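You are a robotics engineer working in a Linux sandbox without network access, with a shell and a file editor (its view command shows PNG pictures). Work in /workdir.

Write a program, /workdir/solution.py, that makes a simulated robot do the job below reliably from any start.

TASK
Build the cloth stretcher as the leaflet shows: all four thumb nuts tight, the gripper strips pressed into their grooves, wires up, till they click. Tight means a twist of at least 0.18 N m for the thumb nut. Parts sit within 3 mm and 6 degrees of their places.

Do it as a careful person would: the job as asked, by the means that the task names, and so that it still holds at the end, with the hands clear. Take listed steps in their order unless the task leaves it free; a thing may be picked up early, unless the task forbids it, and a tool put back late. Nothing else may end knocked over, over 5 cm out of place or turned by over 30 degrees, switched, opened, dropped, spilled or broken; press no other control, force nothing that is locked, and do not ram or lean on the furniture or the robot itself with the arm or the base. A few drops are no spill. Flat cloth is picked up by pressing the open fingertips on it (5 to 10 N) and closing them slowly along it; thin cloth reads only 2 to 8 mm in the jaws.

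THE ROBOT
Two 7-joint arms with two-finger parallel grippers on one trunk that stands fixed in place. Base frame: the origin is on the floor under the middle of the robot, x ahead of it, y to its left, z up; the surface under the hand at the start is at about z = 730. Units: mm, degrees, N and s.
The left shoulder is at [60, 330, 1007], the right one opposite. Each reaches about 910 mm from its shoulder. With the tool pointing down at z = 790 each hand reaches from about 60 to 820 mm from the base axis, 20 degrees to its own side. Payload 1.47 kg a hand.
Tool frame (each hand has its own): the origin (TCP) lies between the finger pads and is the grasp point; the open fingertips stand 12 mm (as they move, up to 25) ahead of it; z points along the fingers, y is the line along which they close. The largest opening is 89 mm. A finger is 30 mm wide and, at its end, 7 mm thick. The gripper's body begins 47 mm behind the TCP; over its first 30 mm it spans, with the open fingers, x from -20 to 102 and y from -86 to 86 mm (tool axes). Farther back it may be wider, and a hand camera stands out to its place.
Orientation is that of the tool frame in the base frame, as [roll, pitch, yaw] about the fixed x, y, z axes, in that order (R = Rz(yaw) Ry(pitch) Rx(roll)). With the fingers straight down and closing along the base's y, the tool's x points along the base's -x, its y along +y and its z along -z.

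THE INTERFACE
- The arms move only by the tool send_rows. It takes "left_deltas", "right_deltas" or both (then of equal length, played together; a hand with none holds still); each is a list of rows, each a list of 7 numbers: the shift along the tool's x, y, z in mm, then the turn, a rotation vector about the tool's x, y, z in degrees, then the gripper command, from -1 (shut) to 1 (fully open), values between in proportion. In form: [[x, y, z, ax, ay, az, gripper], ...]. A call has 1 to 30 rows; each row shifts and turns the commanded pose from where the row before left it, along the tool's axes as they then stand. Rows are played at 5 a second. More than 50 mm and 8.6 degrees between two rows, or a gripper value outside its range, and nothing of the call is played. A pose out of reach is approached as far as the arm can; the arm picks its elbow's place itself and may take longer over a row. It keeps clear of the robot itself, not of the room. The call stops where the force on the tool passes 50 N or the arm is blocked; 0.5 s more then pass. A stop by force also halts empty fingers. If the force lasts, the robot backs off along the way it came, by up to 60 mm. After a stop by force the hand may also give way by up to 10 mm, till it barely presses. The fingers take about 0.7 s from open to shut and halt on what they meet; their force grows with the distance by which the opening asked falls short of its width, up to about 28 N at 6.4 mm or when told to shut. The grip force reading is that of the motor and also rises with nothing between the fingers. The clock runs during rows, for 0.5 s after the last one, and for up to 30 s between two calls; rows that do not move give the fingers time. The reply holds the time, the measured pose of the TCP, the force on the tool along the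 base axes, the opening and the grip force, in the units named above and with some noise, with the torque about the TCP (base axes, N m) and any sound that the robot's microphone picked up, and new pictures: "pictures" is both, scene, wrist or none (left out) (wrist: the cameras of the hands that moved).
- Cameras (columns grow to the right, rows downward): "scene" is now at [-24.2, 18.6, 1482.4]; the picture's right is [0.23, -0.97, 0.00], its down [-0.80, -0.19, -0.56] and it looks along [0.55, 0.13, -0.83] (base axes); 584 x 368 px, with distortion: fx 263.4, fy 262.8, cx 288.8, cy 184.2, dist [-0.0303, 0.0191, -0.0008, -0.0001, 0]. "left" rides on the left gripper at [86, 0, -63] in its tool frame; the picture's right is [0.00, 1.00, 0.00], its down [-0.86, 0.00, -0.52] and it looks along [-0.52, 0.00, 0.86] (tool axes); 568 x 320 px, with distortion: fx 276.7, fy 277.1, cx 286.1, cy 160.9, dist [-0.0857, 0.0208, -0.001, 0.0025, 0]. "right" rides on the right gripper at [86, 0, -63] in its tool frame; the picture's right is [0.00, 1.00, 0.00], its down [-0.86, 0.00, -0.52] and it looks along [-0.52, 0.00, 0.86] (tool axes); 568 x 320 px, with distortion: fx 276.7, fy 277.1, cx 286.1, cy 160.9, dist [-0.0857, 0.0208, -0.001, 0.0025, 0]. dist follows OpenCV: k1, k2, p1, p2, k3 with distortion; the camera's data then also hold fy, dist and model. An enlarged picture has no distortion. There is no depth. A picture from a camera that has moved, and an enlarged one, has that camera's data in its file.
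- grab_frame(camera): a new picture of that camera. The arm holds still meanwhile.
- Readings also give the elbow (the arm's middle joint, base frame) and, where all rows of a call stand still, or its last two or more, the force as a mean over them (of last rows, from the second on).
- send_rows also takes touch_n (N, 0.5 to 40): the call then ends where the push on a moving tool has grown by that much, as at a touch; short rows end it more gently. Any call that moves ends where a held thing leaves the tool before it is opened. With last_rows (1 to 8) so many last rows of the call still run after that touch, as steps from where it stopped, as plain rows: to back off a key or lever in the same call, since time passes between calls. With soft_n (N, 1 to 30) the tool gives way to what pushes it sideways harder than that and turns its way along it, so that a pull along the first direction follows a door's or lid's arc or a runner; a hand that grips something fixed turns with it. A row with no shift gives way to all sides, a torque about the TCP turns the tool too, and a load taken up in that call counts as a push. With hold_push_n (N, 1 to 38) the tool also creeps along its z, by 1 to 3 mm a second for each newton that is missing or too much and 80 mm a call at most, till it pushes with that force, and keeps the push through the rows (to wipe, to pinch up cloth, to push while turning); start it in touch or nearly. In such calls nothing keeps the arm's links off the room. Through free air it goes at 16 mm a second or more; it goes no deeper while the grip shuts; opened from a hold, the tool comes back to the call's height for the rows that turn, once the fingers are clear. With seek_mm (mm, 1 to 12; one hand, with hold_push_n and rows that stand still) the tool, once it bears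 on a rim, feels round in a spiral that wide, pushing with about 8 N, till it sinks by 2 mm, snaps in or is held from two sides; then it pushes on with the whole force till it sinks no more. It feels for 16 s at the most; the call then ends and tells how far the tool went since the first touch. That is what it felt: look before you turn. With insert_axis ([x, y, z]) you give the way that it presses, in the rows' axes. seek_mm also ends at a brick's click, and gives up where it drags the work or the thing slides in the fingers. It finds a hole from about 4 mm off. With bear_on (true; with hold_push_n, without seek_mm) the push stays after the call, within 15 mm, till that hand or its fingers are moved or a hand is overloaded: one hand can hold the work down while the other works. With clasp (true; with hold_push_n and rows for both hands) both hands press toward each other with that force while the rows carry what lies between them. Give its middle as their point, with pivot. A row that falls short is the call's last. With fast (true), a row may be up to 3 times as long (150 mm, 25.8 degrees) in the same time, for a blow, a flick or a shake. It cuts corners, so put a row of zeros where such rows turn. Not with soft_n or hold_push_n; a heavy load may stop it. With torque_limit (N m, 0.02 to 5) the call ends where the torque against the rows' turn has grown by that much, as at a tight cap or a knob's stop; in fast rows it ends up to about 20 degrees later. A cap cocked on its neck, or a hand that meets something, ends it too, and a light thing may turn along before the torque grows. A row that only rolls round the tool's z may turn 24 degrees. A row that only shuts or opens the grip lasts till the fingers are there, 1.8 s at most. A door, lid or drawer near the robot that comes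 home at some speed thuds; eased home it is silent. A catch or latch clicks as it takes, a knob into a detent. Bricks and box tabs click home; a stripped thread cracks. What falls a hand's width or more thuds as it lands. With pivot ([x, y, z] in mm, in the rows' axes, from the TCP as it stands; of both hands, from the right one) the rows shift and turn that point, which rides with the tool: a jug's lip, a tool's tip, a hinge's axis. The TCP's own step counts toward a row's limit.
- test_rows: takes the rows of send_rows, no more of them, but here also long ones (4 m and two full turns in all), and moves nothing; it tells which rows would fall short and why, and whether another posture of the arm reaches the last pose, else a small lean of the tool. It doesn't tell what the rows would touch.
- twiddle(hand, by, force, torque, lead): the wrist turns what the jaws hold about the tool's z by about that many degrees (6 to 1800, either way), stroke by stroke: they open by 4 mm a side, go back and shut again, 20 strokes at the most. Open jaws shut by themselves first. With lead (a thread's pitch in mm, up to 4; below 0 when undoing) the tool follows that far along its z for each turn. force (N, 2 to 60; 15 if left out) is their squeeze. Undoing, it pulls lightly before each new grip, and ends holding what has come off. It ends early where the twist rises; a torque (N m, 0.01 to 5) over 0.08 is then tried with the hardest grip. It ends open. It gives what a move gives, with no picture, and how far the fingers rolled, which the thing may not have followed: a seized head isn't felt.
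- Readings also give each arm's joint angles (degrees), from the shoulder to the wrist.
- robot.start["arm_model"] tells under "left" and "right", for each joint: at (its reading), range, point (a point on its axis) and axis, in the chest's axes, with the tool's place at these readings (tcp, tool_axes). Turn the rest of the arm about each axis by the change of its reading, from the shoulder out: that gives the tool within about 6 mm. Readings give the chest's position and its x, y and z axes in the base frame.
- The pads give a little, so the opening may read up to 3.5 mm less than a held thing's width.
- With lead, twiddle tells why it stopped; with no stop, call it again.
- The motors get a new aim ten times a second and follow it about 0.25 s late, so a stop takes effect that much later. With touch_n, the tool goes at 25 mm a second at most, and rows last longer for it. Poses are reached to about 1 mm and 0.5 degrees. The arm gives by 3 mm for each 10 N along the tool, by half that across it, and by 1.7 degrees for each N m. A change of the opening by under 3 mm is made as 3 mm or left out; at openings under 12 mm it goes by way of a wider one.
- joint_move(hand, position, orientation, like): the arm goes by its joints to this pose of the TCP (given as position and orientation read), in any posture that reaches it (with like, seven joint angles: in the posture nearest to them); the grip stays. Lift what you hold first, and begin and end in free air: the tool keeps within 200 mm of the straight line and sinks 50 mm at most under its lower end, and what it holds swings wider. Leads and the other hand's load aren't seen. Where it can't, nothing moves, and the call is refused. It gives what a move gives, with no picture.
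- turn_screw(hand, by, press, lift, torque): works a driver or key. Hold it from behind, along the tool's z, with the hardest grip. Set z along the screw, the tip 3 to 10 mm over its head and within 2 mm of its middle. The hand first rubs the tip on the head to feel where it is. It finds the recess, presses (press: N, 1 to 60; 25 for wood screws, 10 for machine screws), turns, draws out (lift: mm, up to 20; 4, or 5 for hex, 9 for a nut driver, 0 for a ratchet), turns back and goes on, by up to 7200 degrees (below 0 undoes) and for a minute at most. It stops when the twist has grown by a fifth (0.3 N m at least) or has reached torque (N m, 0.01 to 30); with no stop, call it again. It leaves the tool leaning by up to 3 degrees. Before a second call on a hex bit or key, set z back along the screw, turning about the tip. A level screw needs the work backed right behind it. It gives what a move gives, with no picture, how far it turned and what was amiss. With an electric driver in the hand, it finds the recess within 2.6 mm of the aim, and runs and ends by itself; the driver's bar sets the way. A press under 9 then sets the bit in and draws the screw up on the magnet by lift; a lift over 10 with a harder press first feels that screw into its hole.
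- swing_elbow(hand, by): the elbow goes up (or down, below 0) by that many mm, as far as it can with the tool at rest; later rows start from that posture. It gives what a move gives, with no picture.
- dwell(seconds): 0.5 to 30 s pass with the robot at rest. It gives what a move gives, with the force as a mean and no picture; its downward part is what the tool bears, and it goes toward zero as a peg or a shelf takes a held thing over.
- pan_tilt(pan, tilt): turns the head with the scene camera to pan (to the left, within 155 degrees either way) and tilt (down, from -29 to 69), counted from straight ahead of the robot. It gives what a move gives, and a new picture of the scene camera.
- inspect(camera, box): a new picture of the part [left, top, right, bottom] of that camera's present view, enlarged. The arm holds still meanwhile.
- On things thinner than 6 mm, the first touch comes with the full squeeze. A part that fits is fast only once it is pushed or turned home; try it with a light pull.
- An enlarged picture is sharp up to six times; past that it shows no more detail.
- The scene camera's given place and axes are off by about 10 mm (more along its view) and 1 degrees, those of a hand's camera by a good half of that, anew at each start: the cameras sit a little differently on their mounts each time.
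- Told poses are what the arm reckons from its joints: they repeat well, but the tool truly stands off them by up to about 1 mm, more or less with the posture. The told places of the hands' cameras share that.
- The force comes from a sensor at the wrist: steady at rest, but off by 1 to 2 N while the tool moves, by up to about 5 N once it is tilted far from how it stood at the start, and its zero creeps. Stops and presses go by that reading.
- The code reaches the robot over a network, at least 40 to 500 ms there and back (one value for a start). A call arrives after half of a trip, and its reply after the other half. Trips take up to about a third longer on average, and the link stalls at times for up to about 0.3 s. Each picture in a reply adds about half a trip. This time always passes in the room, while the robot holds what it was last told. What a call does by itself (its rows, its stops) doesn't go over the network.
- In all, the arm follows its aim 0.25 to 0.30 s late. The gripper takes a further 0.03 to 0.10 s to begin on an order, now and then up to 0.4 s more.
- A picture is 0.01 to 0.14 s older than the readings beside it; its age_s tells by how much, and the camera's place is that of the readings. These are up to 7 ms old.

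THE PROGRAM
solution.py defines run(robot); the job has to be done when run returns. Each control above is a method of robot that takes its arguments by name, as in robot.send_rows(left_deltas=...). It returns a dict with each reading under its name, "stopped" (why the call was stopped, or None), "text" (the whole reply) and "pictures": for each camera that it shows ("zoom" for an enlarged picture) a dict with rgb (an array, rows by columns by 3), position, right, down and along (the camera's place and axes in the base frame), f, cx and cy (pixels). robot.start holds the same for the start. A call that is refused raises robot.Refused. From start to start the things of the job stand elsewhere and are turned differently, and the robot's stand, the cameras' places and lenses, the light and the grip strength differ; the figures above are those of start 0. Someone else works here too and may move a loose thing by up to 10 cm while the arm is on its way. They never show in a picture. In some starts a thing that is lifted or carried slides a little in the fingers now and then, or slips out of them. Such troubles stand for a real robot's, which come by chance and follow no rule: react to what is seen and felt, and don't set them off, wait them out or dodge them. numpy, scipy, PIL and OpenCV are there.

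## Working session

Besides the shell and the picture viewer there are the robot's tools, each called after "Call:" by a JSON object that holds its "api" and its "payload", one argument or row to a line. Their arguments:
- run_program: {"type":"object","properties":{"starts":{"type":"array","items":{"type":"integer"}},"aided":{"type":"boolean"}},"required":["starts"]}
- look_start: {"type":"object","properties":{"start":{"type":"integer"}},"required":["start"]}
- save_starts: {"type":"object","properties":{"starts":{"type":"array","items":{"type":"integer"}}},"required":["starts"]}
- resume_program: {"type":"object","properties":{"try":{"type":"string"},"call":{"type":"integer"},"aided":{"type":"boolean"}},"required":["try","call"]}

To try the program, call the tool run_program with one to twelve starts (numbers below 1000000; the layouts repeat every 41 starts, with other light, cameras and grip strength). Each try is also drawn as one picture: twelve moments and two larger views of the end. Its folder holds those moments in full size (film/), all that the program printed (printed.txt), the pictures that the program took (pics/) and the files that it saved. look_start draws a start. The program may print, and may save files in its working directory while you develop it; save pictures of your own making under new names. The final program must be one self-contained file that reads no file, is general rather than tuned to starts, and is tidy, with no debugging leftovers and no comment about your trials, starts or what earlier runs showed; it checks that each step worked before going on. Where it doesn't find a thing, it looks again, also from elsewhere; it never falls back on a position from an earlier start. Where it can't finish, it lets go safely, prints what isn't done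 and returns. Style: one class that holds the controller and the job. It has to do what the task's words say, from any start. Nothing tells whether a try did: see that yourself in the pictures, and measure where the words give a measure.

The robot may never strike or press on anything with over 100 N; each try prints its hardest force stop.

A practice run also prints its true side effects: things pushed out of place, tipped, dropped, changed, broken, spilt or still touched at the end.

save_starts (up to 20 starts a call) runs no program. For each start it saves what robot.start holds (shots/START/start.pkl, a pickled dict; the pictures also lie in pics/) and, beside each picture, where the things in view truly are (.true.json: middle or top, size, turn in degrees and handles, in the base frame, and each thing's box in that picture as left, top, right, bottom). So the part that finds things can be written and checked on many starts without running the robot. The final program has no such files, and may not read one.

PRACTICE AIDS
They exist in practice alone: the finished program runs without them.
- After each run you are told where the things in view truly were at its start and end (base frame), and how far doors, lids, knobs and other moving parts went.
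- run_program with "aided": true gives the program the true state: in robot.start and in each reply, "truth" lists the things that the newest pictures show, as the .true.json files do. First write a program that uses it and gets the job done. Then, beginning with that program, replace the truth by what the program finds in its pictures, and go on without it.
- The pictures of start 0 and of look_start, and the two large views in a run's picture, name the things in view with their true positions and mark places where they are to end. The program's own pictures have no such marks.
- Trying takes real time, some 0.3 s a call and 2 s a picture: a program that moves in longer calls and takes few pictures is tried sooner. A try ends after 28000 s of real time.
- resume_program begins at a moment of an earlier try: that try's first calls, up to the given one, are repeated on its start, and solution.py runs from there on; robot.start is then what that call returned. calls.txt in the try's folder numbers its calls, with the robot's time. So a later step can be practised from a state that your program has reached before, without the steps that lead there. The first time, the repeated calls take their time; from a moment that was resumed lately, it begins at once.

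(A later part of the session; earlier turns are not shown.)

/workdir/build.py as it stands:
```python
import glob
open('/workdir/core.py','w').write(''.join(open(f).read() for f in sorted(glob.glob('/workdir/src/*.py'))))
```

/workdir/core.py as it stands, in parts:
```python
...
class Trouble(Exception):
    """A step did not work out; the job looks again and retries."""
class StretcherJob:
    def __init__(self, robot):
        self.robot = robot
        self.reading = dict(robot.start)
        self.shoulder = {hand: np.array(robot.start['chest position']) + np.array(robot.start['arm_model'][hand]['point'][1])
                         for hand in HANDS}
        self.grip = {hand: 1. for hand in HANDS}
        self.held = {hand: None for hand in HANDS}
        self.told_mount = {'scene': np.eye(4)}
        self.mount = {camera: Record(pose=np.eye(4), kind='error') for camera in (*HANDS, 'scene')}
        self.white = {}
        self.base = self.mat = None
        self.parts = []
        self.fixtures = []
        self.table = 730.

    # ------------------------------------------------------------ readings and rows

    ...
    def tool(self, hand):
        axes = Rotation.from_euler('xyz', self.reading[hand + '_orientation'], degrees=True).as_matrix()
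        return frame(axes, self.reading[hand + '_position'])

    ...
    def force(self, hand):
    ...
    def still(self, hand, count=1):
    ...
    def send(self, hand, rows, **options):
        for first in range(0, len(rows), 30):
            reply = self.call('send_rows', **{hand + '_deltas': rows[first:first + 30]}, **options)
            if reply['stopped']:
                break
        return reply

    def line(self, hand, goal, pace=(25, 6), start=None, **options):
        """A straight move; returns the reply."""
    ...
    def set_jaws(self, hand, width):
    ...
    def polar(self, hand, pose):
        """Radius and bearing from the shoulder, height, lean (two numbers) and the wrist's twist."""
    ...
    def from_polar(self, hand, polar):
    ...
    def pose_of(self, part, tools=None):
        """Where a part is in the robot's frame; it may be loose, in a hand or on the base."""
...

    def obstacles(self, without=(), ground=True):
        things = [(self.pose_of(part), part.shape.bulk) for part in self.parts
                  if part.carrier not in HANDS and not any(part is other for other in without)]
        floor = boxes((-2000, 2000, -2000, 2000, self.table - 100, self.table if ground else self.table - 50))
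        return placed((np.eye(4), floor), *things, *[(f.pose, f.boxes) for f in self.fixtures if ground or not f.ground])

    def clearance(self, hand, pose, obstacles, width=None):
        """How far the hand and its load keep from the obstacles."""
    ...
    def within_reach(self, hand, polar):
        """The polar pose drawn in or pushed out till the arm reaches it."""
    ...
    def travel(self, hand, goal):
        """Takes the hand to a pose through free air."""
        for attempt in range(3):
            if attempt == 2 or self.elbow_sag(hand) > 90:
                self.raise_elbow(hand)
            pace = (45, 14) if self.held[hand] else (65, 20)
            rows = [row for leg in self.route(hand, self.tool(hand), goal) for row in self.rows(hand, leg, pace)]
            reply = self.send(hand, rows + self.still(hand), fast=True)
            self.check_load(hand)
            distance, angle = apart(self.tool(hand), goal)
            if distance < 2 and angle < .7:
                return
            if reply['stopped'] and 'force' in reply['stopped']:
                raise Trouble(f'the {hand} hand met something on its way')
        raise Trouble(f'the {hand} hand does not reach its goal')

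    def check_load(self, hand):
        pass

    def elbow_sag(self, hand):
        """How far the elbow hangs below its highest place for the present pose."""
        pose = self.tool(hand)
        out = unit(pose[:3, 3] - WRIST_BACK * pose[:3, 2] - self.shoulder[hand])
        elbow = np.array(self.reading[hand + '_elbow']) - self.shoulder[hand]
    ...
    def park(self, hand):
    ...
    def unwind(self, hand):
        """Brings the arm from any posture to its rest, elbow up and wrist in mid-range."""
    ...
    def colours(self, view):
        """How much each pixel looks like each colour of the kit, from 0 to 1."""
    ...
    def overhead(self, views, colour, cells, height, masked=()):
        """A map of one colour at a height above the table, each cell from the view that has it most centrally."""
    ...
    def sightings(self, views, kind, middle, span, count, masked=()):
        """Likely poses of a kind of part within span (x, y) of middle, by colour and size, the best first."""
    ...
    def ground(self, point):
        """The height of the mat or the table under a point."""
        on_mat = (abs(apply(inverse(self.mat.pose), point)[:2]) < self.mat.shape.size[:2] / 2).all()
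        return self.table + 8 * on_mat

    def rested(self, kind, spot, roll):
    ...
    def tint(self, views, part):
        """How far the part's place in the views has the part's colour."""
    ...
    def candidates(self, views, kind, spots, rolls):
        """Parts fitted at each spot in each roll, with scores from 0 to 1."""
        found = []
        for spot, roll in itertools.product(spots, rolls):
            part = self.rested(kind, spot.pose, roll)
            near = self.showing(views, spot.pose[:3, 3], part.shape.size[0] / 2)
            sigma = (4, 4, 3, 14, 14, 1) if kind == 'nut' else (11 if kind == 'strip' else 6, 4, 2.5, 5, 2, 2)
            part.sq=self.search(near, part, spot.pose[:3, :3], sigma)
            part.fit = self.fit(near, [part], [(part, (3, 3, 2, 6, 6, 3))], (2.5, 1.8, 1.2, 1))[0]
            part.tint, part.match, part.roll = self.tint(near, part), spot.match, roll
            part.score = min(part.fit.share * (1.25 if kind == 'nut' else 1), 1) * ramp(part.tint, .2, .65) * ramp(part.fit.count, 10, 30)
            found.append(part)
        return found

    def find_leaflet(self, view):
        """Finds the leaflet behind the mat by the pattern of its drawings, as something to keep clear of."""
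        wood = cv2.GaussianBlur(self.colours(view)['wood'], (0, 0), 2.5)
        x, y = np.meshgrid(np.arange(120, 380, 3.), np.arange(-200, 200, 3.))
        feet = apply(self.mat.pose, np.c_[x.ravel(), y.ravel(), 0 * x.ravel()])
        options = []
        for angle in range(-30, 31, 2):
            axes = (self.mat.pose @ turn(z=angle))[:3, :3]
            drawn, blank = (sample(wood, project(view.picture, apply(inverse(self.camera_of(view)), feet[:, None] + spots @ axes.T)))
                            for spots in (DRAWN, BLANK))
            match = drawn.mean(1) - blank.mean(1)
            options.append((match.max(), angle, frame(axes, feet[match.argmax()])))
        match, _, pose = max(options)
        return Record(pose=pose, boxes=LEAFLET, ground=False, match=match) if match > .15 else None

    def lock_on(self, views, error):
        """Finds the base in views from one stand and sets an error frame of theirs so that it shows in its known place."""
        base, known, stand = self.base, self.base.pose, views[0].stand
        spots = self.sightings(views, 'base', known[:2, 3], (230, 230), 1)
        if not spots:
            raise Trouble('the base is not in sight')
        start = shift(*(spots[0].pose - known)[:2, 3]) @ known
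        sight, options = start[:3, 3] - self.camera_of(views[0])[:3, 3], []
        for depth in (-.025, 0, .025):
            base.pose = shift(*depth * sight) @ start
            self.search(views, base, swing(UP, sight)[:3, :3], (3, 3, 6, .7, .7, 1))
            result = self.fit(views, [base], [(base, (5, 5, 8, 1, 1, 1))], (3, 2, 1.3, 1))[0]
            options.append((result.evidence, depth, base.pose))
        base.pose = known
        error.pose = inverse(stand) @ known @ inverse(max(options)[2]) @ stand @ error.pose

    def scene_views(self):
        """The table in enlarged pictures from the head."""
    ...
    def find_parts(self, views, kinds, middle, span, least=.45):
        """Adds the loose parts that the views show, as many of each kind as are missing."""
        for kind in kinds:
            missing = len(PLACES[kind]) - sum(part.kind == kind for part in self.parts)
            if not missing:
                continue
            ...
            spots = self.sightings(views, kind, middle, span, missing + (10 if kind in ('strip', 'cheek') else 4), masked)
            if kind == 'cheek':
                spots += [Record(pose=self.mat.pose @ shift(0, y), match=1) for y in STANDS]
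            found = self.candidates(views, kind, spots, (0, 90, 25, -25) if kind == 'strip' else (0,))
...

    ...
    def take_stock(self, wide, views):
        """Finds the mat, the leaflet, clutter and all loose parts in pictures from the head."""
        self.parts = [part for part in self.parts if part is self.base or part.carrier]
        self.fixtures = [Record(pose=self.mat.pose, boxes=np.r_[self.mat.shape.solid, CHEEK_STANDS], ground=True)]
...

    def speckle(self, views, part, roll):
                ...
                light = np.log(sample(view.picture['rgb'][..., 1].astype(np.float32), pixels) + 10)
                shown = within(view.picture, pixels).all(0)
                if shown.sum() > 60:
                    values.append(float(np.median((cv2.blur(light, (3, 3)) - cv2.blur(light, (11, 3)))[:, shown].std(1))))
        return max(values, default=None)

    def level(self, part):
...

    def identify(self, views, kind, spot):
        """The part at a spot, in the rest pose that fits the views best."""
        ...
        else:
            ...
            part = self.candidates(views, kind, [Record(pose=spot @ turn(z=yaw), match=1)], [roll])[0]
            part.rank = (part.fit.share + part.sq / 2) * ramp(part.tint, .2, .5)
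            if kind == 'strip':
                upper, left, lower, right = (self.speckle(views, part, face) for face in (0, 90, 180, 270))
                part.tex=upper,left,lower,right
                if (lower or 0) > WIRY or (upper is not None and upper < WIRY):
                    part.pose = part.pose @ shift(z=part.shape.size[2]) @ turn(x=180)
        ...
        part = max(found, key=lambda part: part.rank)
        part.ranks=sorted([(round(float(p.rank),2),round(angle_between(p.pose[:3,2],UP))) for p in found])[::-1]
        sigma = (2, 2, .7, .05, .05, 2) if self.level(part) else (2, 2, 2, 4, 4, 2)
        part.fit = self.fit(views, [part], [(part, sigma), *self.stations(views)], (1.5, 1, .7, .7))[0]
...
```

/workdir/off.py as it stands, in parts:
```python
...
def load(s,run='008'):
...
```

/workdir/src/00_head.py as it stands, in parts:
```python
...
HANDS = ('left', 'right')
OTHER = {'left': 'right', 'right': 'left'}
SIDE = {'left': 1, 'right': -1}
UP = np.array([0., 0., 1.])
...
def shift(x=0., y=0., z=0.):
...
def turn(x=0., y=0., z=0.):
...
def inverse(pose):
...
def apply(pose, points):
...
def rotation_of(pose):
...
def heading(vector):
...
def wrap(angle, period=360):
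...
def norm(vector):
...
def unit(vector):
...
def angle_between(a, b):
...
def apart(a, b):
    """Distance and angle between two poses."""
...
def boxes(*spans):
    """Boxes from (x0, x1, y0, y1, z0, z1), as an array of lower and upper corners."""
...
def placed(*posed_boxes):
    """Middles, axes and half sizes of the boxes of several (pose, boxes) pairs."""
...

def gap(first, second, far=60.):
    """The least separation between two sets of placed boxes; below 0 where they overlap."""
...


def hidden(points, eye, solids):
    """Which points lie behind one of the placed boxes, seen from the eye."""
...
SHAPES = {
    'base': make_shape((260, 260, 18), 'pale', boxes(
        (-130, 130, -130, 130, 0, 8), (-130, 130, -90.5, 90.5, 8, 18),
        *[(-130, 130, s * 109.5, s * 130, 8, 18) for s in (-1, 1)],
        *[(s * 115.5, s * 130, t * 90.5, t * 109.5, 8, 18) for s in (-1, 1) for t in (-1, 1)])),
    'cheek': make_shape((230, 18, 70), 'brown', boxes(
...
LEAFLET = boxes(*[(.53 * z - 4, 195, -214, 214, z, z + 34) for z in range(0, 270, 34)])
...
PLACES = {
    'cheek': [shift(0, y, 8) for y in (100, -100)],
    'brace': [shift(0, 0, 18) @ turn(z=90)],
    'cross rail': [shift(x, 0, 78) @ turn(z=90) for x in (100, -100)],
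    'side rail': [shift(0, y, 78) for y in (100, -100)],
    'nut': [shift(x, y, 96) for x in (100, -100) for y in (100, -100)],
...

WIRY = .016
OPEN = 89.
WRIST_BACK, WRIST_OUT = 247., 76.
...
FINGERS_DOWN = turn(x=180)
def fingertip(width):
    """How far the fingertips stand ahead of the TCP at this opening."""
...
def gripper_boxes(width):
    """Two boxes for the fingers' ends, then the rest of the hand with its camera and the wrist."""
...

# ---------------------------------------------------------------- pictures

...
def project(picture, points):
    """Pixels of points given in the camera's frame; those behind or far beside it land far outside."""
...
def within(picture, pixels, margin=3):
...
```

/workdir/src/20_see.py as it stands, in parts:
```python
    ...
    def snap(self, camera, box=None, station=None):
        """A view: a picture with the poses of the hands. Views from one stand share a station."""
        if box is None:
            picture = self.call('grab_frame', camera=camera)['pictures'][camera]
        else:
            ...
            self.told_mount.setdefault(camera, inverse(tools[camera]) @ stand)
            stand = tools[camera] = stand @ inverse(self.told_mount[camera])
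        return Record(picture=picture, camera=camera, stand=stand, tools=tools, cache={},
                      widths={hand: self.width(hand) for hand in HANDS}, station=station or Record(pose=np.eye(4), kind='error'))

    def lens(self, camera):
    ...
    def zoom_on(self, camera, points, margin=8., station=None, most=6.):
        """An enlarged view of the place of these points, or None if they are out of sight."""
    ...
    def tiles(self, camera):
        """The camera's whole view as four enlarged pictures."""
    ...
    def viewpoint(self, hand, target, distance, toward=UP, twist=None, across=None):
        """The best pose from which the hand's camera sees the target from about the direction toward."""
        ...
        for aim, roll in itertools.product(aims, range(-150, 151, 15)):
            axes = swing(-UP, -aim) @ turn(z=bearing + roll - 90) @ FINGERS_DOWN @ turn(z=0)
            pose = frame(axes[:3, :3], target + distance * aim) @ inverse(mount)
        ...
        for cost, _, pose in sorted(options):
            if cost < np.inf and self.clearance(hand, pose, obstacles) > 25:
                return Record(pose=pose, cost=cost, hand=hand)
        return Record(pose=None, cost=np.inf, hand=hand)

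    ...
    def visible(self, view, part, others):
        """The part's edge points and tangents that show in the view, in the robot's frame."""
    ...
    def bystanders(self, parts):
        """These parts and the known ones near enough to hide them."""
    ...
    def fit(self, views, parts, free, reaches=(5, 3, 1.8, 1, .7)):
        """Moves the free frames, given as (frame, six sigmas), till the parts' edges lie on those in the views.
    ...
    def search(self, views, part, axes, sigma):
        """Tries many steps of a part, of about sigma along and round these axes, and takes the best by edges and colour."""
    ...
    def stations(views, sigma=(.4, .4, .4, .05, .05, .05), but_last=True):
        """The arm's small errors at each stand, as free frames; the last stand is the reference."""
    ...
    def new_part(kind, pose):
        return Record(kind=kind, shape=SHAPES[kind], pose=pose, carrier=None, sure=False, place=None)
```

```bash
cd /workdir; python - <<'E'
s=open('src/30_find.py').read()
s=s.replace("part.sq=self.search","part.likeness = self.search").replace("part.sq / 2","part.likeness / 2").replace("                part.tex=upper,left,lower,right\n","")
s=s[:s.index("        part.ranks=")]+s[s.index("        sigma = (2, 2, .7, .05"):]
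s=s.replace("""                shown = within(view.picture, pixels).all(0)
                if shown.sum() > 60:
                    values.append(float(np.median((cv2.blur(light, (3, 3)) - cv2.blur(light, (11, 3)))[:, shown].std(1))))
""","""                shown = within(view.picture, pixels).all(0)
                if shown.sum() > 100:
                    speckle = (cv2.blur(light, (3, 3)) - cv2.blur(light, (11, 3)))[:, shown]
                    values.append(float(np.median([piece.std(1) for piece in np.array_split(speckle, 8, axis=1)])))
""")
s=s.replace("part.tint, part.match, part.roll = self.tint(near, part), spot.match, roll","part.tint, part.match = self.tint(near, part), spot.match")
s=s.replace('''        """The height of the mat or the table under a point."""
        on_mat = (abs(apply(inverse(self.mat.pose), point)[:2]) < self.mat.shape.size[:2] / 2).all()
        return self.table + 8 * on_mat
''','''        """The height of the base, the mat or the table under a point."""
        return self.table + max((height for thing, height in ((self.mat, 8), (self.base, 26))
                                 if (abs(apply(inverse(thing.pose), point)[:2]) < thing.shape.size[:2] / 2).all()), default=0)
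''')
s=s.replace("""            if kind == 'cheek':
                spots +=""","""            spots = [spot for spot in spots if not any(k == kind and norm((spot.pose[:3, 3] - at)[:2]) < 15 for k, at in self.mirages)]
            if kind == 'cheek':
                spots +=""")
s=s.replace("self.parts = [part for part in self.parts if part is self.base or part.carrier]","self.parts = [part for part in self.parts if part is self.base or part.carrier]")
s+='''
    def calibrate(self):
        """Finds the base, then corrects the mounts of all three cameras on it."""
        for pan in (0, 35, -35):
            self.call('pan_tilt', pan=pan, tilt=52)
            wide = self.snap('scene')
            spots = self.sightings([wide], 'base', (550, 0), (450, 750), 1)
            if spots and spots[0].match > .6:
                break
        else:
            raise Trouble('the base is not in sight')
        base = self.base = self.new_part('base', shift(z=2) @ spots[0].pose)
        base.sure, self.parts = True, [base]
        close, options = [self.zoom_on('scene', corners(base), 30)], []
        for yaw in wrap(heading(base.pose[:3, 0]) + np.array([0, 90]), 180):
            base.pose = shift(*base.pose[:3, 3]) @ turn(z=yaw)
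            options.append((self.lock_on(close, Record(pose=np.eye(4))), yaw))
        base.pose = shift(*base.pose[:3, 3]) @ turn(z=max(options)[1])
        views = []
        for hand in HANDS:
            self.colours(self.snap(hand))
            for twist, tilt in ((-130, 31), (-45, 0), (45, 31), (130, 0)):
                middle = base.pose[:3, 3]
                toward = (turn(z=heading(middle - self.shoulder[hand]) + twist * SIDE[hand]) @ turn(y=tilt))[:3, 2]
                self.travel(hand, self.viewpoint(hand, middle, 380, toward, twist * SIDE[hand]).pose)
                views.append(self.zoom_on(hand, corners(base), 40))
                self.lock_on(views[-1:], views[-1].station)
            self.park(hand)
        free = [(base, (30, 30, 3, .2, .2, 5)), *[(self.mount[hand], (6, 6, 9, .6, .6, .6)) for hand in HANDS]]
        if self.fit(views, [base], free + self.stations(views, but_last=False), (2, 1.5, 1, .7, .7))[0].share < .75:
            raise Trouble('the cameras do not agree on the base')
        base.pose = shift(*base.pose[:3, 3]) @ turn(z=heading(base.pose[:3, 0]))
        self.table = base.pose[2, 3] - 8
        views, error = self.scene_views(), (self.mount['scene'], (10, 10, 15, 1, 1, 1))
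        self.lock_on(views, self.mount['scene'])
        self.fit(views, [base], [error], (2, 1.3))
        self.find_mat(views)
        self.fit(views, [base, self.mat], [error, (self.mat, (5, 5, .2, .02, .02, 1))], (3, 2.5, 2, 1.5, 1))
        self.take_stock(self.snap('scene'), views)

    def find_mat(self, views):
        cells = np.dstack(np.meshgrid(np.arange(-300, 300, 3.), np.arange(-600, 600, 3.))) + self.base.pose[:2, 3]
        blue = cv2.morphologyEx(np.uint8(self.overhead(views, 'blue', cells, 8) > .5), cv2.MORPH_OPEN, np.ones((5, 5)))
        if blue.sum() < 3000:
            raise Trouble('the mat is not in sight')
        middle, size, angle = cv2.minAreaRect(np.float32(cells[blue > 0]))
        self.mat = self.new_part('mat', shift(*middle, self.table) @ turn(z=wrap(angle + 90 * (size[0] > size[1]), 180)))
        self.search(views, self.mat, np.eye(3), (4, 4, .1, .01, .01, .4))

    def survey(self):
        """Looks over the whole table anew, with the arms out of the way."""
        for hand in HANDS:
            self.park(hand)
        views = self.scene_views()
        self.locate_base(views, (3, 3, .3, .02, .02, 1))
        self.take_stock(self.snap('scene'), views)

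    def built(self):
        return [part for part in self.parts if part is self.base or part.carrier == 'base']

    def locate_base(self, views, sigma):
        """Fits the base with all that is on it; if it has been moved, looks for it further afield."""
        base, before = self.base, self.base.pose
        for wide in (False, True):
            if wide:
                base.pose = before
                spots = self.sightings(views, 'base', before[:2, 3], (260, 260), 1)
                for spot in spots:
                    yaw = wrap(heading(spot.pose[:3, 0]) - heading(before[:3, 0]), 90)
                    base.pose = shift(*(spot.pose - before)[:2, 3]) @ before @ turn(z=yaw)
                self.search(views, base, np.eye(3), (8, 8, .3, .02, .02, 3))
            results = self.fit(views, self.built(), [(base, sigma), *self.stations(views)], (4, 2.5, 1.5, 1, .7))
            if sum(result.share * result.count for result in results) > .55 * sum(result.count for result in results):
                return
        base.pose = before
        raise Trouble('the base does not show where it was')

    def sweep(self, kind):
        """Looks for a missing part with the hand cameras, all over the table."""
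        for y, x in itertools.product((-320, -30, 300, -560, 520), (-110, 170)):
            middle = apply(self.mat.pose, (x, y, 0))
            stand = min((self.viewpoint(hand, middle, 400, across=self.mat.pose[:3, 1]) for hand in HANDS), key=lambda stand: stand.cost)
            if stand.cost < np.inf:
                self.park(OTHER[stand.hand])
                self.travel(stand.hand, stand.pose)
                self.find_parts(self.tiles(stand.hand), [kind], middle[:2], (230, 300))
                if self.loose(kind):
                    return

    def loose(self, kind=None):
        return [part for part in self.parts if part is not self.base and not part.carrier and kind in (None, part.kind)]

    def examine(self, rough):
        """Looks closely at a loose part from above and aslant; returns it as it truly lies."""
        kind, middle, along = rough.kind, apply(rough.pose, rough.shape.middle), rough.pose[:3, 0]
        distance, across = (200, None) if kind == 'nut' else (280, along)
        above = min((self.viewpoint(hand, middle, distance, across=across) for hand in HANDS), key=lambda stand: stand.cost)
        hand, views = above.hand, []
        self.park(OTHER[hand])
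        sides = (0, 90, 180, 270) if kind == 'nut' else (90, 270)
        for slant in (False, True):
            stand = above if not slant else min(
                (self.viewpoint(hand, middle, distance, UP + .8 * apply(turn(z=side), along), across=across) for side in sides),
                key=lambda stand: stand.cost)
            self.travel(hand, stand.pose)
            views.append(self.zoom_on(hand, corners(rough), 20))
        self.parts = [part for part in self.parts if part is not rough]
        part = self.identify(views, kind, shift(*middle) @ turn(z=heading(along)))
        if part.fit.share < .55 or part.tint < .35 or part.fit.count < 40:
            self.mirages.append((kind, middle))
            raise Trouble(f'no {kind} lies where one was seen')
        part.sure, part.seen_by = True, hand
        self.parts.append(part)
        return part
'''
s=s.replace("""        error.pose = inverse(stand) @ known @ inverse(max(options)[2]) @ stand @ error.pose
""","""        error.pose = inverse(stand) @ known @ inverse(max(options)[2]) @ stand @ error.pose
        return max(options)[0]
""")
open('src/30_find.py','w').write(s)

s=open('src/20_see.py').read()
s=s.replace("""            stand = tools[camera] = stand @ inverse(self.told_mount[camera])
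""","""            stand = tools[camera] = stand @ inverse(self.told_mount[camera])
        else:
            self.scene_pose = stand
""")
s=s.replace("""            if cost < np.inf and self.clearance(hand, pose, obstacles) > 25:
""","""            eye = (pose @ mount)[:3, 3]
            if cost < np.inf and self.clearance(hand, pose, obstacles) > 25 and not hidden(
                    (target + 45 * unit(eye - target))[None], eye, obstacles)[0]:
""").replace(" @ FINGERS_DOWN @ turn(z=0)"," @ FINGERS_DOWN")
s=s.replace("sure=False, place=None)","sure=False, place=None, score=1.)")
open('src/20_see.py','w').write(s)

s=open('src/00_head.py').read()
s=s.replace('''def gap(first''','''def corners(part):
    """The corners of a loose part's outer box."""
    return apply(part.pose, list(itertools.product(*zip(part.shape.bulk.min((0, 1)), part.shape.bulk.max((0, 1))))))


def gap(first''')
s=s.replace('''WIRY = .016
''','''# How each kind is held (spots along it, heights of the fingertips over its underside) and how deep it goes in.
HOLDS = {
    'cheek': Record(spots=(-26, 26, -55, 55), heights=(35,), depth=10),
    'brace': Record(spots=(-55, 55), heights=(10, 15), depth=42),
    'cross rail': Record(spots=(0, -25, 25, -55, 55), heights=(3, 6, 9), depth=30),
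    'side rail': Record(spots=(0, -25, 25, -55, 55), heights=(3, 6, 9), depth=21),
    'nut': Record(spots=(0,), heights=(2.5, 4.5, 7, 10), depth=12),
    'strip': Record(spots=(0, -20, 20, -40, 40), heights=(6.5, 3, 8), depth=5),
}

WIRY = .016
''')
open('src/00_head.py','w').write(s)

s=open('src/10_class.py').read()
s=s.replace("        self.fixtures = []\n","        self.fixtures = []\n        self.mirages = []\n        self.scene_pose = None\n")
s=s.replace("""things = [(self.pose_of(part), part.shape.bulk) for part in self.parts""","""things = [(self.pose_of(part), part.shape.bulk + (0 if part.sure else np.array([[-2], [2]]))) for part in self.parts""")
s=s.replace("""    def obstacles(self, without=(), ground=True):
""","""    def obstacles(self, without=(), extra=()):
""").replace("self.table - 100, self.table if ground else self.table - 50))","self.table - 100, self.table))").replace("*things, *[(f.pose, f.boxes) for f in self.fixtures if ground or not f.ground])","*things, *extra, *[(f.pose, f.boxes) for f in self.fixtures])")
s=s.replace('''        """Takes the hand to a pose through free air."""
''','''        """Takes the hand to a pose through free air."""
        if goal is None:
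            raise Trouble(f'the {hand} hand has no free place to go')
''')
s=s.replace("""    def check_load(self, hand):
        pass
""","""    def check_load(self, hand):
        part = self.held[hand]
        if part and self.width(hand) < part.grasp.width - 6:
            self.held[hand] = None
            self.parts = [other for other in self.parts if other is not part]
            raise Trouble(f'the {part.kind} slipped out of the fingers')
""")
s=s.replace("""            reply = self.send(hand, rows + self.still(hand), fast=True)
            self.check_load(hand)
""","""            reply = self.send(hand, rows + self.still(hand), fast=True)
""").replace("""            if reply['stopped']:
                break
        return reply""","""            if reply['stopped']:
                break
        self.check_load(hand)
        return reply""")
open('src/10_class.py','w').write(s)
for f in('src/30_find.py',):
    s=open(f).read().replace(", ground=False","").replace(", ground=True","").replace(", match=match) if match",") if match");open(f,'w').write(s)
E
cat > src/40_pick.py <<'E'

    # ------------------------------------------------------------ planning grasps

    @staticmethod
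    def grasps(part):
        """Ways to take a part from its upper side, each with the tool's pose in the part's frame, the cheapest first."""
        shape, hold, pose = part.shape, HOLDS[part.kind], part.pose
        middle = pose @ shift(*shape.middle)
        if part.kind == 'nut':
            flat = abs(pose[2, 2]) > .99
            yaws = range(0, 360, 15) if flat else heading(pose[:3, 2]) + np.array([0, 180])
            sides, width = [shift(*middle[:3, 3]) @ turn(z=yaw) for yaw in yaws], shape.size[1]
            half = 7 * abs(pose[2, 2]) + 13 * norm(pose[:2, 2]) * (.6 if abs(pose[2, 2]) > .3 else 1) - .0
        else:
            roll = max((0, 90, 180, 270), key=lambda roll: (middle @ turn(x=roll))[2, 2])
            sides = [middle @ turn(x=roll) @ turn(z=yaw) for yaw in (0, 180)]
            width, half = shape.size[[2, 1] if roll % 180 else [1, 2]] / (1, 2)
        options = []
        ends = (-.42 * shape.size[0], .42 * shape.size[0]) if shape.size[0] > 200 else ()
        for spot, (rank, height), lean in itertools.product(hold.spots + ends, enumerate(hold.heights),
                                                            (0, -12, 12, -24, 24, -36, 36, -48, 48)):
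            tip = min(height, max(2 * half - 6, 3)) - half + 16 * abs(np.sin(np.radians(lean)))
            local = shift(spot, 0, tip) @ turn(y=lean) @ FINGERS_DOWN @ shift(z=-fingertip(width))
            for side in sides:
                tool = inverse(pose) @ side @ local
                if side is sides[0] and gap(placed((tool, gripper_boxes(width + 8)[-5:])), placed((np.eye(4), shape.bulk))) < 3:
                    break
                options.append(Record(tool=tool, width=width, firm=spot not in ends,
                                      cost=(spot / 45) ** 2 + .4 * rank + abs(lean) / 24 + (lean / 30) ** 2))
        return sorted(options, key=lambda grasp: grasp.cost)

    def effort(self, hand, pose, width, obstacles, rise=0., twist_limit=150):
        """What it costs to work at this pose with the jaws this wide; infinite if out of reach or in the way of things."""
        strain = max(self.strain(hand, shift(z=up) @ pose, twist_limit) for up in {0, rise})
        if strain == np.inf:
            return strain
        spans = gripper_boxes(width)
        spans[:, 0, 2] -= 40
        tips, body = gap(placed((pose, spans[:2])), obstacles, 5), gap(placed((pose, spans[2:])), obstacles, 15)
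        return strain + (15 - body) / 10 if tips > .9 and body > 3 else np.inf

    def pick_effort(self, hand, pose, grasp, obstacles):
        """The cost of taking a part that lies in this pose, and the opening to come with."""
        for room, extra in ((14, 0), (7, .7)):
            cost = self.effort(hand, pose @ grasp.tool, grasp.width + room, obstacles)
            if cost < np.inf:
                return cost + extra, grasp.width + room
        return np.inf, None

    def open_places(self, kind):
        taken = [part.place for part in self.parts if part.kind == kind and part.carrier == 'base']
        return [index for index in range(len(PLACES[kind])) if index not in taken]

    def best_place(self, hand, kind, grasp, obstacles):
        """The easiest of the open places for a part in this grasp: its cost, number and pose on the base."""
        options = [(np.inf, None, None)]
        if grasp.firm and -grasp.tool[2, 2] > (.999 if kind == 'nut' else .6) and abs(grasp.tool[2, 1]) < .1:
            for index in self.open_places(kind):
                place = PLACES[kind][index]
                yaws = [-self.polar(hand, self.base.pose @ place @ grasp.tool)[5]] if kind == 'nut' else (0, 180)
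                for yaw in yaws:
                    tool = self.base.pose @ place @ turn(z=yaw) @ grasp.tool
                    cost = self.effort(hand, tool, grasp.width + 8, obstacles, HOLDS[kind].depth + 12)
                    options.append((cost, index, place @ turn(z=yaw)))
        return min(options, key=lambda option: option[0])

    def direct_plan(self, part, hands=HANDS):
        """The best hand and grasp to take a part straight to a place, or None."""
        obstacles, best = self.obstacles(without=[part]), None
        for grasp, hand in itertools.product(self.grasps(part), hands):
            if best and grasp.cost >= best.cost:
                break
            if self.strain(hand, part.pose @ grasp.tool) < np.inf:
                cost = grasp.cost + self.best_place(hand, part.kind, grasp, obstacles)[0]
                if cost < (best.cost if best else np.inf):
                    effort, opening = self.pick_effort(hand, part.pose, grasp, obstacles)
                    if cost + effort < (best.cost if best else np.inf):
                        best = Record(hand=hand, grasp=grasp, opening=opening, cost=cost + effort)
        return best

    def pick_plans(self, part):
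        """All ways to take a part up, the best first."""
        obstacles, plans = self.obstacles(without=[part]), []
        for grasp, hand in itertools.product(self.grasps(part), HANDS):
            effort, opening = self.pick_effort(hand, part.pose, grasp, obstacles)
            if effort < np.inf:
                plans.append(Record(hand=hand, grasp=grasp, opening=opening, cost=grasp.cost + effort))
        return sorted(plans, key=lambda plan: plan.cost)

    def free_spots(self, kind, without=(), extra=()):
        """Level poses on the mat with room around a part of this kind, those between the hands first."""
        obstacles, shape, spots = self.obstacles(without, extra), SHAPES[kind], []
        room = shape.bulk.copy()
        room[:, 0] += -16, -16, 1.5
        room[:, 1] += 16, 16, 30
        room[:, 0, 2] = 1.5
        for x, y in itertools.product(np.arange(-150, 151, 25), np.arange(-425, 426, 25)):
            for yaw in (0,) if kind == 'nut' else (0, 45, 90, 135):
                pose = self.mat.pose @ shift(x, y, 8) @ turn(z=yaw)
                overhang = abs(apply(shift(x, y) @ turn(z=yaw), [(s * .3 * shape.size[0], 0, 0) for s in (-1, 1)]))[:, :2] - (160, 435)
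                if overhang.max() <= 0 and gap(placed((pose, room)), obstacles, 1) > 0:
                    spots.append(pose)
        return sorted(spots, key=lambda pose: max(norm((pose[:3, 3] - self.shoulder[hand])[:2]) for hand in HANDS))

    def put_pose(self, hand, kind, grasp, spot, obstacles):
        """The cost and the pose for putting a part in this grasp down at a spot."""
        poses = [spot @ turn(z=yaw) for yaw in (range(0, 360, 30) if kind == 'nut' else (0, 180))]
        return min(((self.effort(hand, pose @ grasp.tool, grasp.width + 10, obstacles, 25), pose) for pose in poses), key=lambda option: option[0])

    # ------------------------------------------------------------ taking up and putting down

    def take(self, part, plan):
        """Takes a part up: a last look, a guarded approach, the grip, a short lift and a look at how it sits."""
        hand, grasp = plan.hand, plan.grasp
        self.park(OTHER[hand])
        self.grip[hand] = 2 * plan.opening / OPEN - 1
        self.travel(hand, part.pose @ grasp.tool @ shift(z=-55))
        view, before = self.snap(hand), part.pose
        result = self.fit([view], [part], [(part, (1.2, 1.2, .6, .5, .5, .7))], (3, 2, 1.2, .8))[0]
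        if result.share < .45 or self.tint([view], part) < .3:
            part.pose = before
            raise Trouble(f'the {part.kind} is no longer where it was')
        goal = part.pose @ grasp.tool
        self.line(hand, goal @ shift(z=-24))
        if self.line(hand, goal, (5, 3), touch_n=7)['stopped'] and apart(self.tool(hand), goal)[0] > 2:
            self.line(hand, goal @ shift(z=-55))
            raise Trouble(f'the fingers met something beside the {part.kind}')
        self.set_jaws(hand, 0)
        if not -4.5 < self.width(hand) - grasp.width < 4:
            self.set_jaws(hand, max(plan.opening, self.width(hand) + 8))
            self.line(hand, goal @ shift(z=-55))
            raise Trouble(f'the fingers did not close well on the {part.kind}')
        tool = self.tool(hand)
        part.pose = inverse(grasp.tool)
        part.pose[[0, 2], 3] -= (inverse(goal) @ tool)[[0, 2], 3]
        part.carrier, part.grasp, self.held[hand] = hand, grasp, part
        self.line(hand, self.from_polar(hand, self.within_reach(hand, self.polar(hand, shift(z=30) @ tool))), (8, 3))
        self.feel(hand, self.snap(hand))

    def feel(self, hand, view):
        """Finds how the held part sits between the pads."""
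        part = self.held[hand]
        before, sigma = part.pose, (3, .3, 2, .4, 3, .4)
        result = self.fit([view], [part], [(part, sigma)], (2, 1.3, .8, .5))[0]
        if result.share < .7:
            fitted, part.pose = part.pose, before
            self.search([view], part, np.eye(3), (6, .2, 4, .2, 6, .2))
            other = self.fit([view], [part], [(part, sigma)], (2, 1.3, .8, .5))[0]
            if other.evidence < result.evidence:
                part.pose = fitted
        part.grasp = Record(tool=inverse(part.pose), width=part.grasp.width, firm=part.grasp.firm, cost=0.)

    def let_go(self, hand, carrier=None, room=10):
        """Opens the jaws a little and backs away along the fingers."""
        part, tool = self.held[hand], self.tool(hand)
        part.pose = (inverse(self.base.pose) if carrier else np.eye(4)) @ tool @ part.pose
        part.carrier, self.held[hand] = carrier, None
        self.set_jaws(hand, part.grasp.width + room)
        self.line(hand, self.from_polar(hand, self.within_reach(hand, self.polar(hand, tool @ shift(z=-48)))), (12, 4))

    def put_down(self, hand, pose):
        """Sets the held part down in this pose."""
        part = self.held[hand]
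        self.travel(hand, shift(z=20) @ pose @ inverse(part.pose))
        self.feel(hand, self.snap(hand))
        goal = pose @ inverse(part.pose)
        self.line(hand, shift(z=10) @ goal)
        self.line(hand, shift(z=-1.5) @ goal, (3, 3), touch_n=3)
        self.let_go(hand)
        part.sure = False

    def move_aside(self, part, good, extra=(), rest=np.eye(4)):
        """Lays a part down anew on a free spot for which good(pose) holds; tells whether there was a way."""
        plans, obstacles = self.pick_plans(part), self.obstacles(without=[part])
        upright = [plan for plan in plans if (rest @ plan.grasp.tool)[2, 2] < -.6]
        plans = [plan for hand in HANDS for plan in [plan for plan in upright if plan.hand == hand][:6]]
        plans.sort(key=lambda plan: plan.cost)
        for spot in self.free_spots(part.kind, [part], extra)[:150]:
            for plan in plans:
                lying = Record(tool=rest @ plan.grasp.tool, width=plan.grasp.width)
                cost, pose = self.put_pose(plan.hand, part.kind, lying, spot, obstacles)
                if cost < 1.5:
                    if not good(pose @ rest):
                        break
                    self.take(part, plan)
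                    self.put_down(plan.hand, pose @ rest)
                    return True
        return False

    def leads_to_place(self, part):
        """A test of whether the part could go straight to a place from a pose."""
        def good(pose):
            before, part.pose = part.pose, pose
            plan = self.direct_plan(part)
            part.pose = before
            return plan is not None and plan.cost < 3.5
        return good
E
cat > src/50_build.py <<'E'

    # ------------------------------------------------------------ building

    def fetch(self, kind):
        """Takes up a part of this kind in a grasp that suits one of its places; returns the hand."""
        if not self.loose(kind):
            self.survey()
        if not self.loose(kind):
            self.sweep(kind)
        if not self.loose(kind):
            self.mirages.clear()
            raise Trouble(f'no loose {kind} is in sight')
        part = min(self.loose(kind), key=lambda part: norm(part.pose[:2, 3] - (300, 0)) / 400 - part.score)
        for _ in range(4):
            part = self.examine(part)
            plan = self.direct_plan(part) if kind != 'nut' or part.pose[2, 2] > .995 else None
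            if plan and plan.cost < 3.5:
                break
            if not self.move_aside(part, self.leads_to_place(part)):
                break
        if not plan or not part.sure:
            raise Trouble(f'there is no way to take the {kind} to its place')
        self.take(part, plan)
        return plan.hand

    def aim(self, hand):
        """Brings the held part over its place and sights both; returns the place's number and its pose on the base."""
        part = self.held[hand]
        level = Record(tool=part.grasp.tool, width=part.grasp.width, firm=True)
        cost, index, place = self.best_place(hand, part.kind, level, self.obstacles())
        if cost == np.inf:
            raise Trouble(f'the {part.kind} has slid too far in the fingers')
        depth, views = HOLDS[part.kind].depth, []
        for height in (depth + 45, depth + 8):
            hover = shift(z=height) @ self.base.pose @ place @ inverse(part.pose)
            self.travel(hand, self.from_polar(hand, self.within_reach(hand, self.polar(hand, hover))))
            views.append(self.snap(hand))
            self.feel(hand, views[-1])
            self.locate_base(views, (1.5, 1.5, .7, .1, .1, .4))
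        return index, place

    def seat(self, kind, place):
        """Where a part has to go, given how the parts that take it truly sit."""
        return self.base.pose @ place

    def insert(self, hand, place):
        """Lowers the held part into its place, feeling around for the way in where it meets a rim."""
        part = self.held[hand]
        depth = HOLDS[part.kind].depth
        goal = self.seat(part.kind, place)
        height = depth + 3
        for x, y in [(0, 0)] + [(r * np.cos(a), r * np.sin(a)) for r in (.7, 1.4, 2.1) for a in np.radians((90, 270, 0, 180, 45, 225, 135, 315))]:
            tool = goal @ shift(x, y) @ inverse(part.pose)
            self.line(hand, shift(z=height) @ tool, (6, 3))
            self.line(hand, shift(z=-2) @ tool, (3, 3), touch_n=4)
            height = (self.tool(hand) @ part.pose - goal)[2, 3]
            self.note('insert', x, y, height, self.force(hand), self.reading[hand + '_torque'])
            if height < 2:
                return
            height += 2.5
            self.line(hand, shift(z=height) @ tool, (6, 3))
        raise Trouble(f'the {part.kind} does not go into its place')

    def add(self, kind):
        hand = self.fetch(kind)
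        part = self.held[hand]
        part.place, place = self.aim(hand)
        self.insert(hand, place)
        self.let_go(hand, 'base')
        self.confirm(hand, part, place)

    def confirm(self, hand, part, place):
        part.pose = place
        views = [self.snap(hand)]
        self.locate_base(views, (1.5, 1.5, .7, .1, .1, .4))
        result = self.fit(views, [part], [(part, (.5, .5, .5, .3, .3, .3))], (2, 1.3, .8, .6))[0]
        self.note('confirm', result, apart(part.pose, place))
E
cat > devjob.py <<'E'
"""Development wrapper: logs, overlays and checkpoints."""
import sys,os,time,pickle,re,traceback
sys.path.insert(0,'/workdir')
import core
from core import *
np.set_printoptions(precision=2,suppress=True,linewidth=190)
def p6(M): return np.r_[M[:3,3],rotation_of(M)]
def fmt(x):
    if isinstance(x,(float,np.floating)): return '%.2f'%x
    if isinstance(x,np.ndarray) and x.shape==(4,4): return str(p6(x))
    if isinstance(x,Record): return '{'+' '.join(f'{k}={fmt(v)}' for k,v in vars(x).items() if k in('share','count','kind','hand','cost','opening','pose','tint','grasp','tool'))+'}'
    if isinstance(x,(list,tuple)): return '('+' '.join(fmt(v) for v in x)+')'
    return re.sub(r'\s+',' ',str(x))
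class Dev(StretcherJob):
    def __init__(s,robot):
        super().__init__(robot);s.n=0;s.t0=time.time();s.pics=0
    def note(s,*a):
        with open('log.txt','a') as f: f.write(f"{s.n} t{s.reading['time_s']:.0f} "+' '.join(fmt(x) for x in a)+'\n')
    def call(s,c,**a):
        s.n+=1;r=super().call(c,**a)
        t=r.get('text','')
        extra=[l for l in t.split('\n') if not re.match(r'(time_s|left_|right_|chest|head pan|picture|$)',l)]
        if c not in('grab_frame','inspect','pan_tilt') and (extra or r.get('stopped')):
            s.note('  >',c,{k:v for k,v in a.items() if 'deltas' not in k and k!='orientation'},' | '.join(extra)[:400])
        return r
    def overlay(s,tag,views,parts):
        os.makedirs('ov',exist_ok=True)
        for k,v in enumerate(views):
            im=np.ascontiguousarray(v.picture['rgb'][...,::-1])
            for p in parts:
                P,_,cam=s.visible(v,p,s.bystanders(parts))
                for u in project(v.picture,apply(inverse(cam),P)): cv2.circle(im,tuple(int(a) for a in u*16),14,(0,0,255) if p.carrier in HANDS else(0,255,0),-1,cv2.LINE_AA,4)
            cv2.putText(im,f'{s.n} {tag}',(3,14),0,.5,(0,255,255),1);cv2.imwrite(f'ov/{s.n:04d}_{tag}_{k}.jpg',im,[cv2.IMWRITE_JPEG_QUALITY,92])
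    def keep(s,tag,views):
        os.makedirs('st',exist_ok=True)
        V=[Record(**{k:({} if k=='cache' else x) for k,x in vars(v).items()}) for v in views]
        st={k:v for k,v in vars(s).items() if k!='robot'};st['reading']={k:v for k,v in s.reading.items() if k not in('pictures','truth')}
        pickle.dump((st,V,s.robot.start if tag=='stock' else None),open(f'st/{s.n:04d}_{tag}.pkl','wb'))
    def restore(s,f):
        st=pickle.load(open(f,'rb'))[0];st['reading'].update({k:v for k,v in s.robot.start.items() if k!='pictures'});vars(s).update(st)
        for x in s.fixtures:
            if x.boxes.shape==LEAFLET.shape and np.allclose(x.boxes,LEAFLET): x.boxes=LEAFLET
    def take_stock(s,wide,views):
        s.keep('stock',[wide]+views);t=time.process_time();super().take_stock(wide,views)
        s.note('stock',time.process_time()-t,*[f"{p.kind[:2]}{np.round(apply(p.pose,p.shape.middle)[:2]).astype(int)}{p.score:.2f}" for p in s.loose()],len(s.fixtures));s.overlay('stock',views,s.loose())
    def identify(s,views,kind,spot):
        p=super().identify(views,kind,spot);s.note('identify',p,p.fit,'tilt',angle_between(p.pose[:3,2],UP));s.overlay('id',views,[p])
        if p.fit.share<.65: s.keep('id',views)
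        return p
    def take(s,part,plan):
        s.note('take',part.kind,plan);super().take(part,plan);s.note('taken w',s.width(plan.hand))
    def feel(s,hand,view):
        p=s.held[hand];b=p.pose;s.keep('feel',[view]);super().feel(hand,view);s.note('feel',s.fit([view],[p],[],(.5,))[0],'moved',np.r_[(p.pose-b)[:3,3],rotation_of(p.pose@inverse(b))]);s.overlay('feel',[view],[p])
    def locate_base(s,views,sigma):
        b=s.base.pose;s.keep('base',views)
        try: super().locate_base(views,sigma)
        finally:
            s.note('base',s.base.pose,'moved',inverse(b)@s.base.pose,*[f'{r.share:.2f}/{r.count}' for r in s.fit(views,s.built(),[],(.7,))]);s.overlay('base',views[-1:],s.built()+[p for p in s.held.values() if p])
    def put_down(s,hand,pose):
        s.note('put_down',hand,pose);super().put_down(hand,pose)
    def add(s,kind):
        s.keep('add',[]);s.note('ADD',kind,'cpu',time.process_time(),'real',time.time()-s.t0);super().add(kind)
E
cat > solution.py <<'E'
import sys
sys.path.insert(0,'/workdir')
from devjob import *
def run(robot):
    j=Dev(robot)
    try:
        for h in HANDS: j.unwind(h)
        j.calibrate()
        j.note('cal',j.base.pose,j.mat.pose,*[m.pose for m in j.mount.values()])
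        for kind in ('cheek','brace','cross rail','side rail'):
            for _ in PLACES[kind]: j.add(kind)
        j.keep('end',[])
    except Exception as e:
        j.note(traceback.format_exc());print('FAIL',e)
E
python build.py
```

```text
(no output)
```

Call:
{"api": "run_program", "payload": {
  "starts": [1,4]
}}

```text
start 1: the program ran to its end; ended at 278 s after 204 calls; force stops 0; side effects: gf brace is still touched; picture: runs/009_start1/film.png
truly, at the start (base frame, mm): side cheek middle [452.0, -238.0, 788.0], turned 0.0 degrees; side cheek middle [452.0, -292.0, 788.0], turned 0.0 degrees; brace middle [431.0, 111.0, 756.0], turned -4.0 degrees; cross rail middle [620.0, 286.0, 747.0], turned -117.0 degrees; cross rail middle [497.0, 268.0, 747.0], turned -90.0 degrees; side rail middle [422.0, 268.0, 747.0], turned -90.0 degrees; side rail middle [347.0, 268.0, 747.0], turned -90.0 degrees; thumb nut middle [279.0, -164.0, 745.0], turned 41.0 degrees; thumb nut middle [285.0, -413.0, 745.0], turned -169.0 degrees; thumb nut middle [285.0, -272.0, 745.0], turned 180.0 degrees; thumb nut middle [260.0, -331.0, 737.0], turned 75.0 degrees; gripper strip middle [457.0, -353.0, 746.0], turned -2.0 degrees; gripper strip middle [521.0, -391.0, 746.0], turned 2.0 degrees; gripper strip middle [641.0, -540.0, 738.0], turned -139.0 degrees; gripper strip middle [353.0, -551.0, 743.0], turned -75.0 degrees; stretcher base middle [462.0, -60.0, 747.0], turned -90.0 degrees
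truly, at the end (base frame, mm): side cheek middle [463.0, 40.0, 796.0], turned 0.0 degrees; side cheek middle [463.0, -160.0, 796.0], turned 0.0 degrees; brace middle [463.0, -60.0, 776.0], turned -90.0 degrees; cross rail middle [620.0, 286.0, 747.0], turned -117.0 degrees; cross rail middle [497.0, 268.0, 747.0], turned -90.0 degrees; side rail middle [422.0, 268.0, 747.0], turned -90.0 degrees; side rail middle [347.0, 268.0, 747.0], turned -90.0 degrees; thumb nut middle [279.0, -164.0, 745.0], turned 41.0 degrees; thumb nut middle [285.0, -413.0, 745.0], turned -169.0 degrees; thumb nut middle [285.0, -272.0, 745.0], turned 180.0 degrees; thumb nut middle [260.0, -331.0, 737.0], turned 75.0 degrees; gripper strip middle [457.0, -353.0, 746.0], turned -2.0 degrees; gripper strip middle [521.0, -391.0, 746.0], turned 2.0 degrees; gripper strip middle [641.0, -540.0, 738.0], turned -139.0 degrees; gripper strip middle [353.0, -551.0, 743.0], turned -75.0 degrees; stretcher base middle [462.0, -61.0, 747.0], turned -90.0 degrees
FAIL the brace does not go into its place

start 4: the program ran to its end; ended at 293 s after 190 calls; force stops 0; side effects: gf cheek2 is still touched; picture: runs/009_start4/film.png
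truly, at the start (base frame, mm): side cheek middle [552.0, -138.0, 788.0], turned 0.0 degrees; side cheek middle [552.0, -192.0, 788.0], turned 0.0 degrees; brace middle [552.0, 211.0, 756.0], turned 0.0 degrees; cross rail middle [672.0, 368.0, 747.0], turned -90.0 degrees; cross rail middle [597.0, 368.0, 747.0], turned -90.0 degrees; side rail middle [511.0, 377.0, 747.0], turned 86.0 degrees; side rail middle [447.0, 368.0, 747.0], turned -90.0 degrees; thumb nut middle [408.0, -171.0, 745.0], turned 106.0 degrees; thumb nut middle [586.0, -338.0, 745.0], turned -66.0 degrees; thumb nut middle [764.0, -250.0, 737.0], turned 111.0 degrees; thumb nut middle [403.0, -364.0, 745.0], turned 1.0 degrees; gripper strip middle [640.0, -248.0, 746.0], turned 0.0 degrees; gripper strip middle [640.0, -298.0, 746.0], turned 0.0 degrees; gripper strip middle [464.0, -248.0, 746.0], turned 0.0 degrees; gripper strip middle [809.0, -387.0, 738.0], turned 136.0 degrees; stretcher base middle [562.0, 40.0, 747.0], turned -90.0 degrees
truly, at the end (base frame, mm): side cheek middle [563.0, -60.0, 796.0], turned 1.0 degrees; side cheek middle [563.0, 140.0, 804.0], turned 0.0 degrees; brace middle [552.0, 211.0, 756.0], turned 0.0 degrees; cross rail middle [672.0, 368.0, 747.0], turned -90.0 degrees; cross rail middle [597.0, 368.0, 747.0], turned -90.0 degrees; side rail middle [511.0, 377.0, 747.0], turned 86.0 degrees; side rail middle [447.0, 368.0, 747.0], turned -90.0 degrees; thumb nut middle [408.0, -171.0, 745.0], turned 106.0 degrees; thumb nut middle [586.0, -338.0, 745.0], turned -66.0 degrees; thumb nut middle [764.0, -250.0, 737.0], turned 111.0 degrees; thumb nut middle [403.0, -364.0, 745.0], turned 1.0 degrees; gripper strip middle [640.0, -248.0, 746.0],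 turned 0.0 degrees; gripper strip middle [640.0, -298.0, 746.0], turned 0.0 degrees; gripper strip middle [464.0, -248.0, 746.0], turned 0.0 degrees; gripper strip middle [809.0, -387.0, 738.0], turned 136.0 degrees; stretcher base middle [562.0, 40.0, 747.0], turned -90.0 degrees
FAIL the cheek does not go into its place
```

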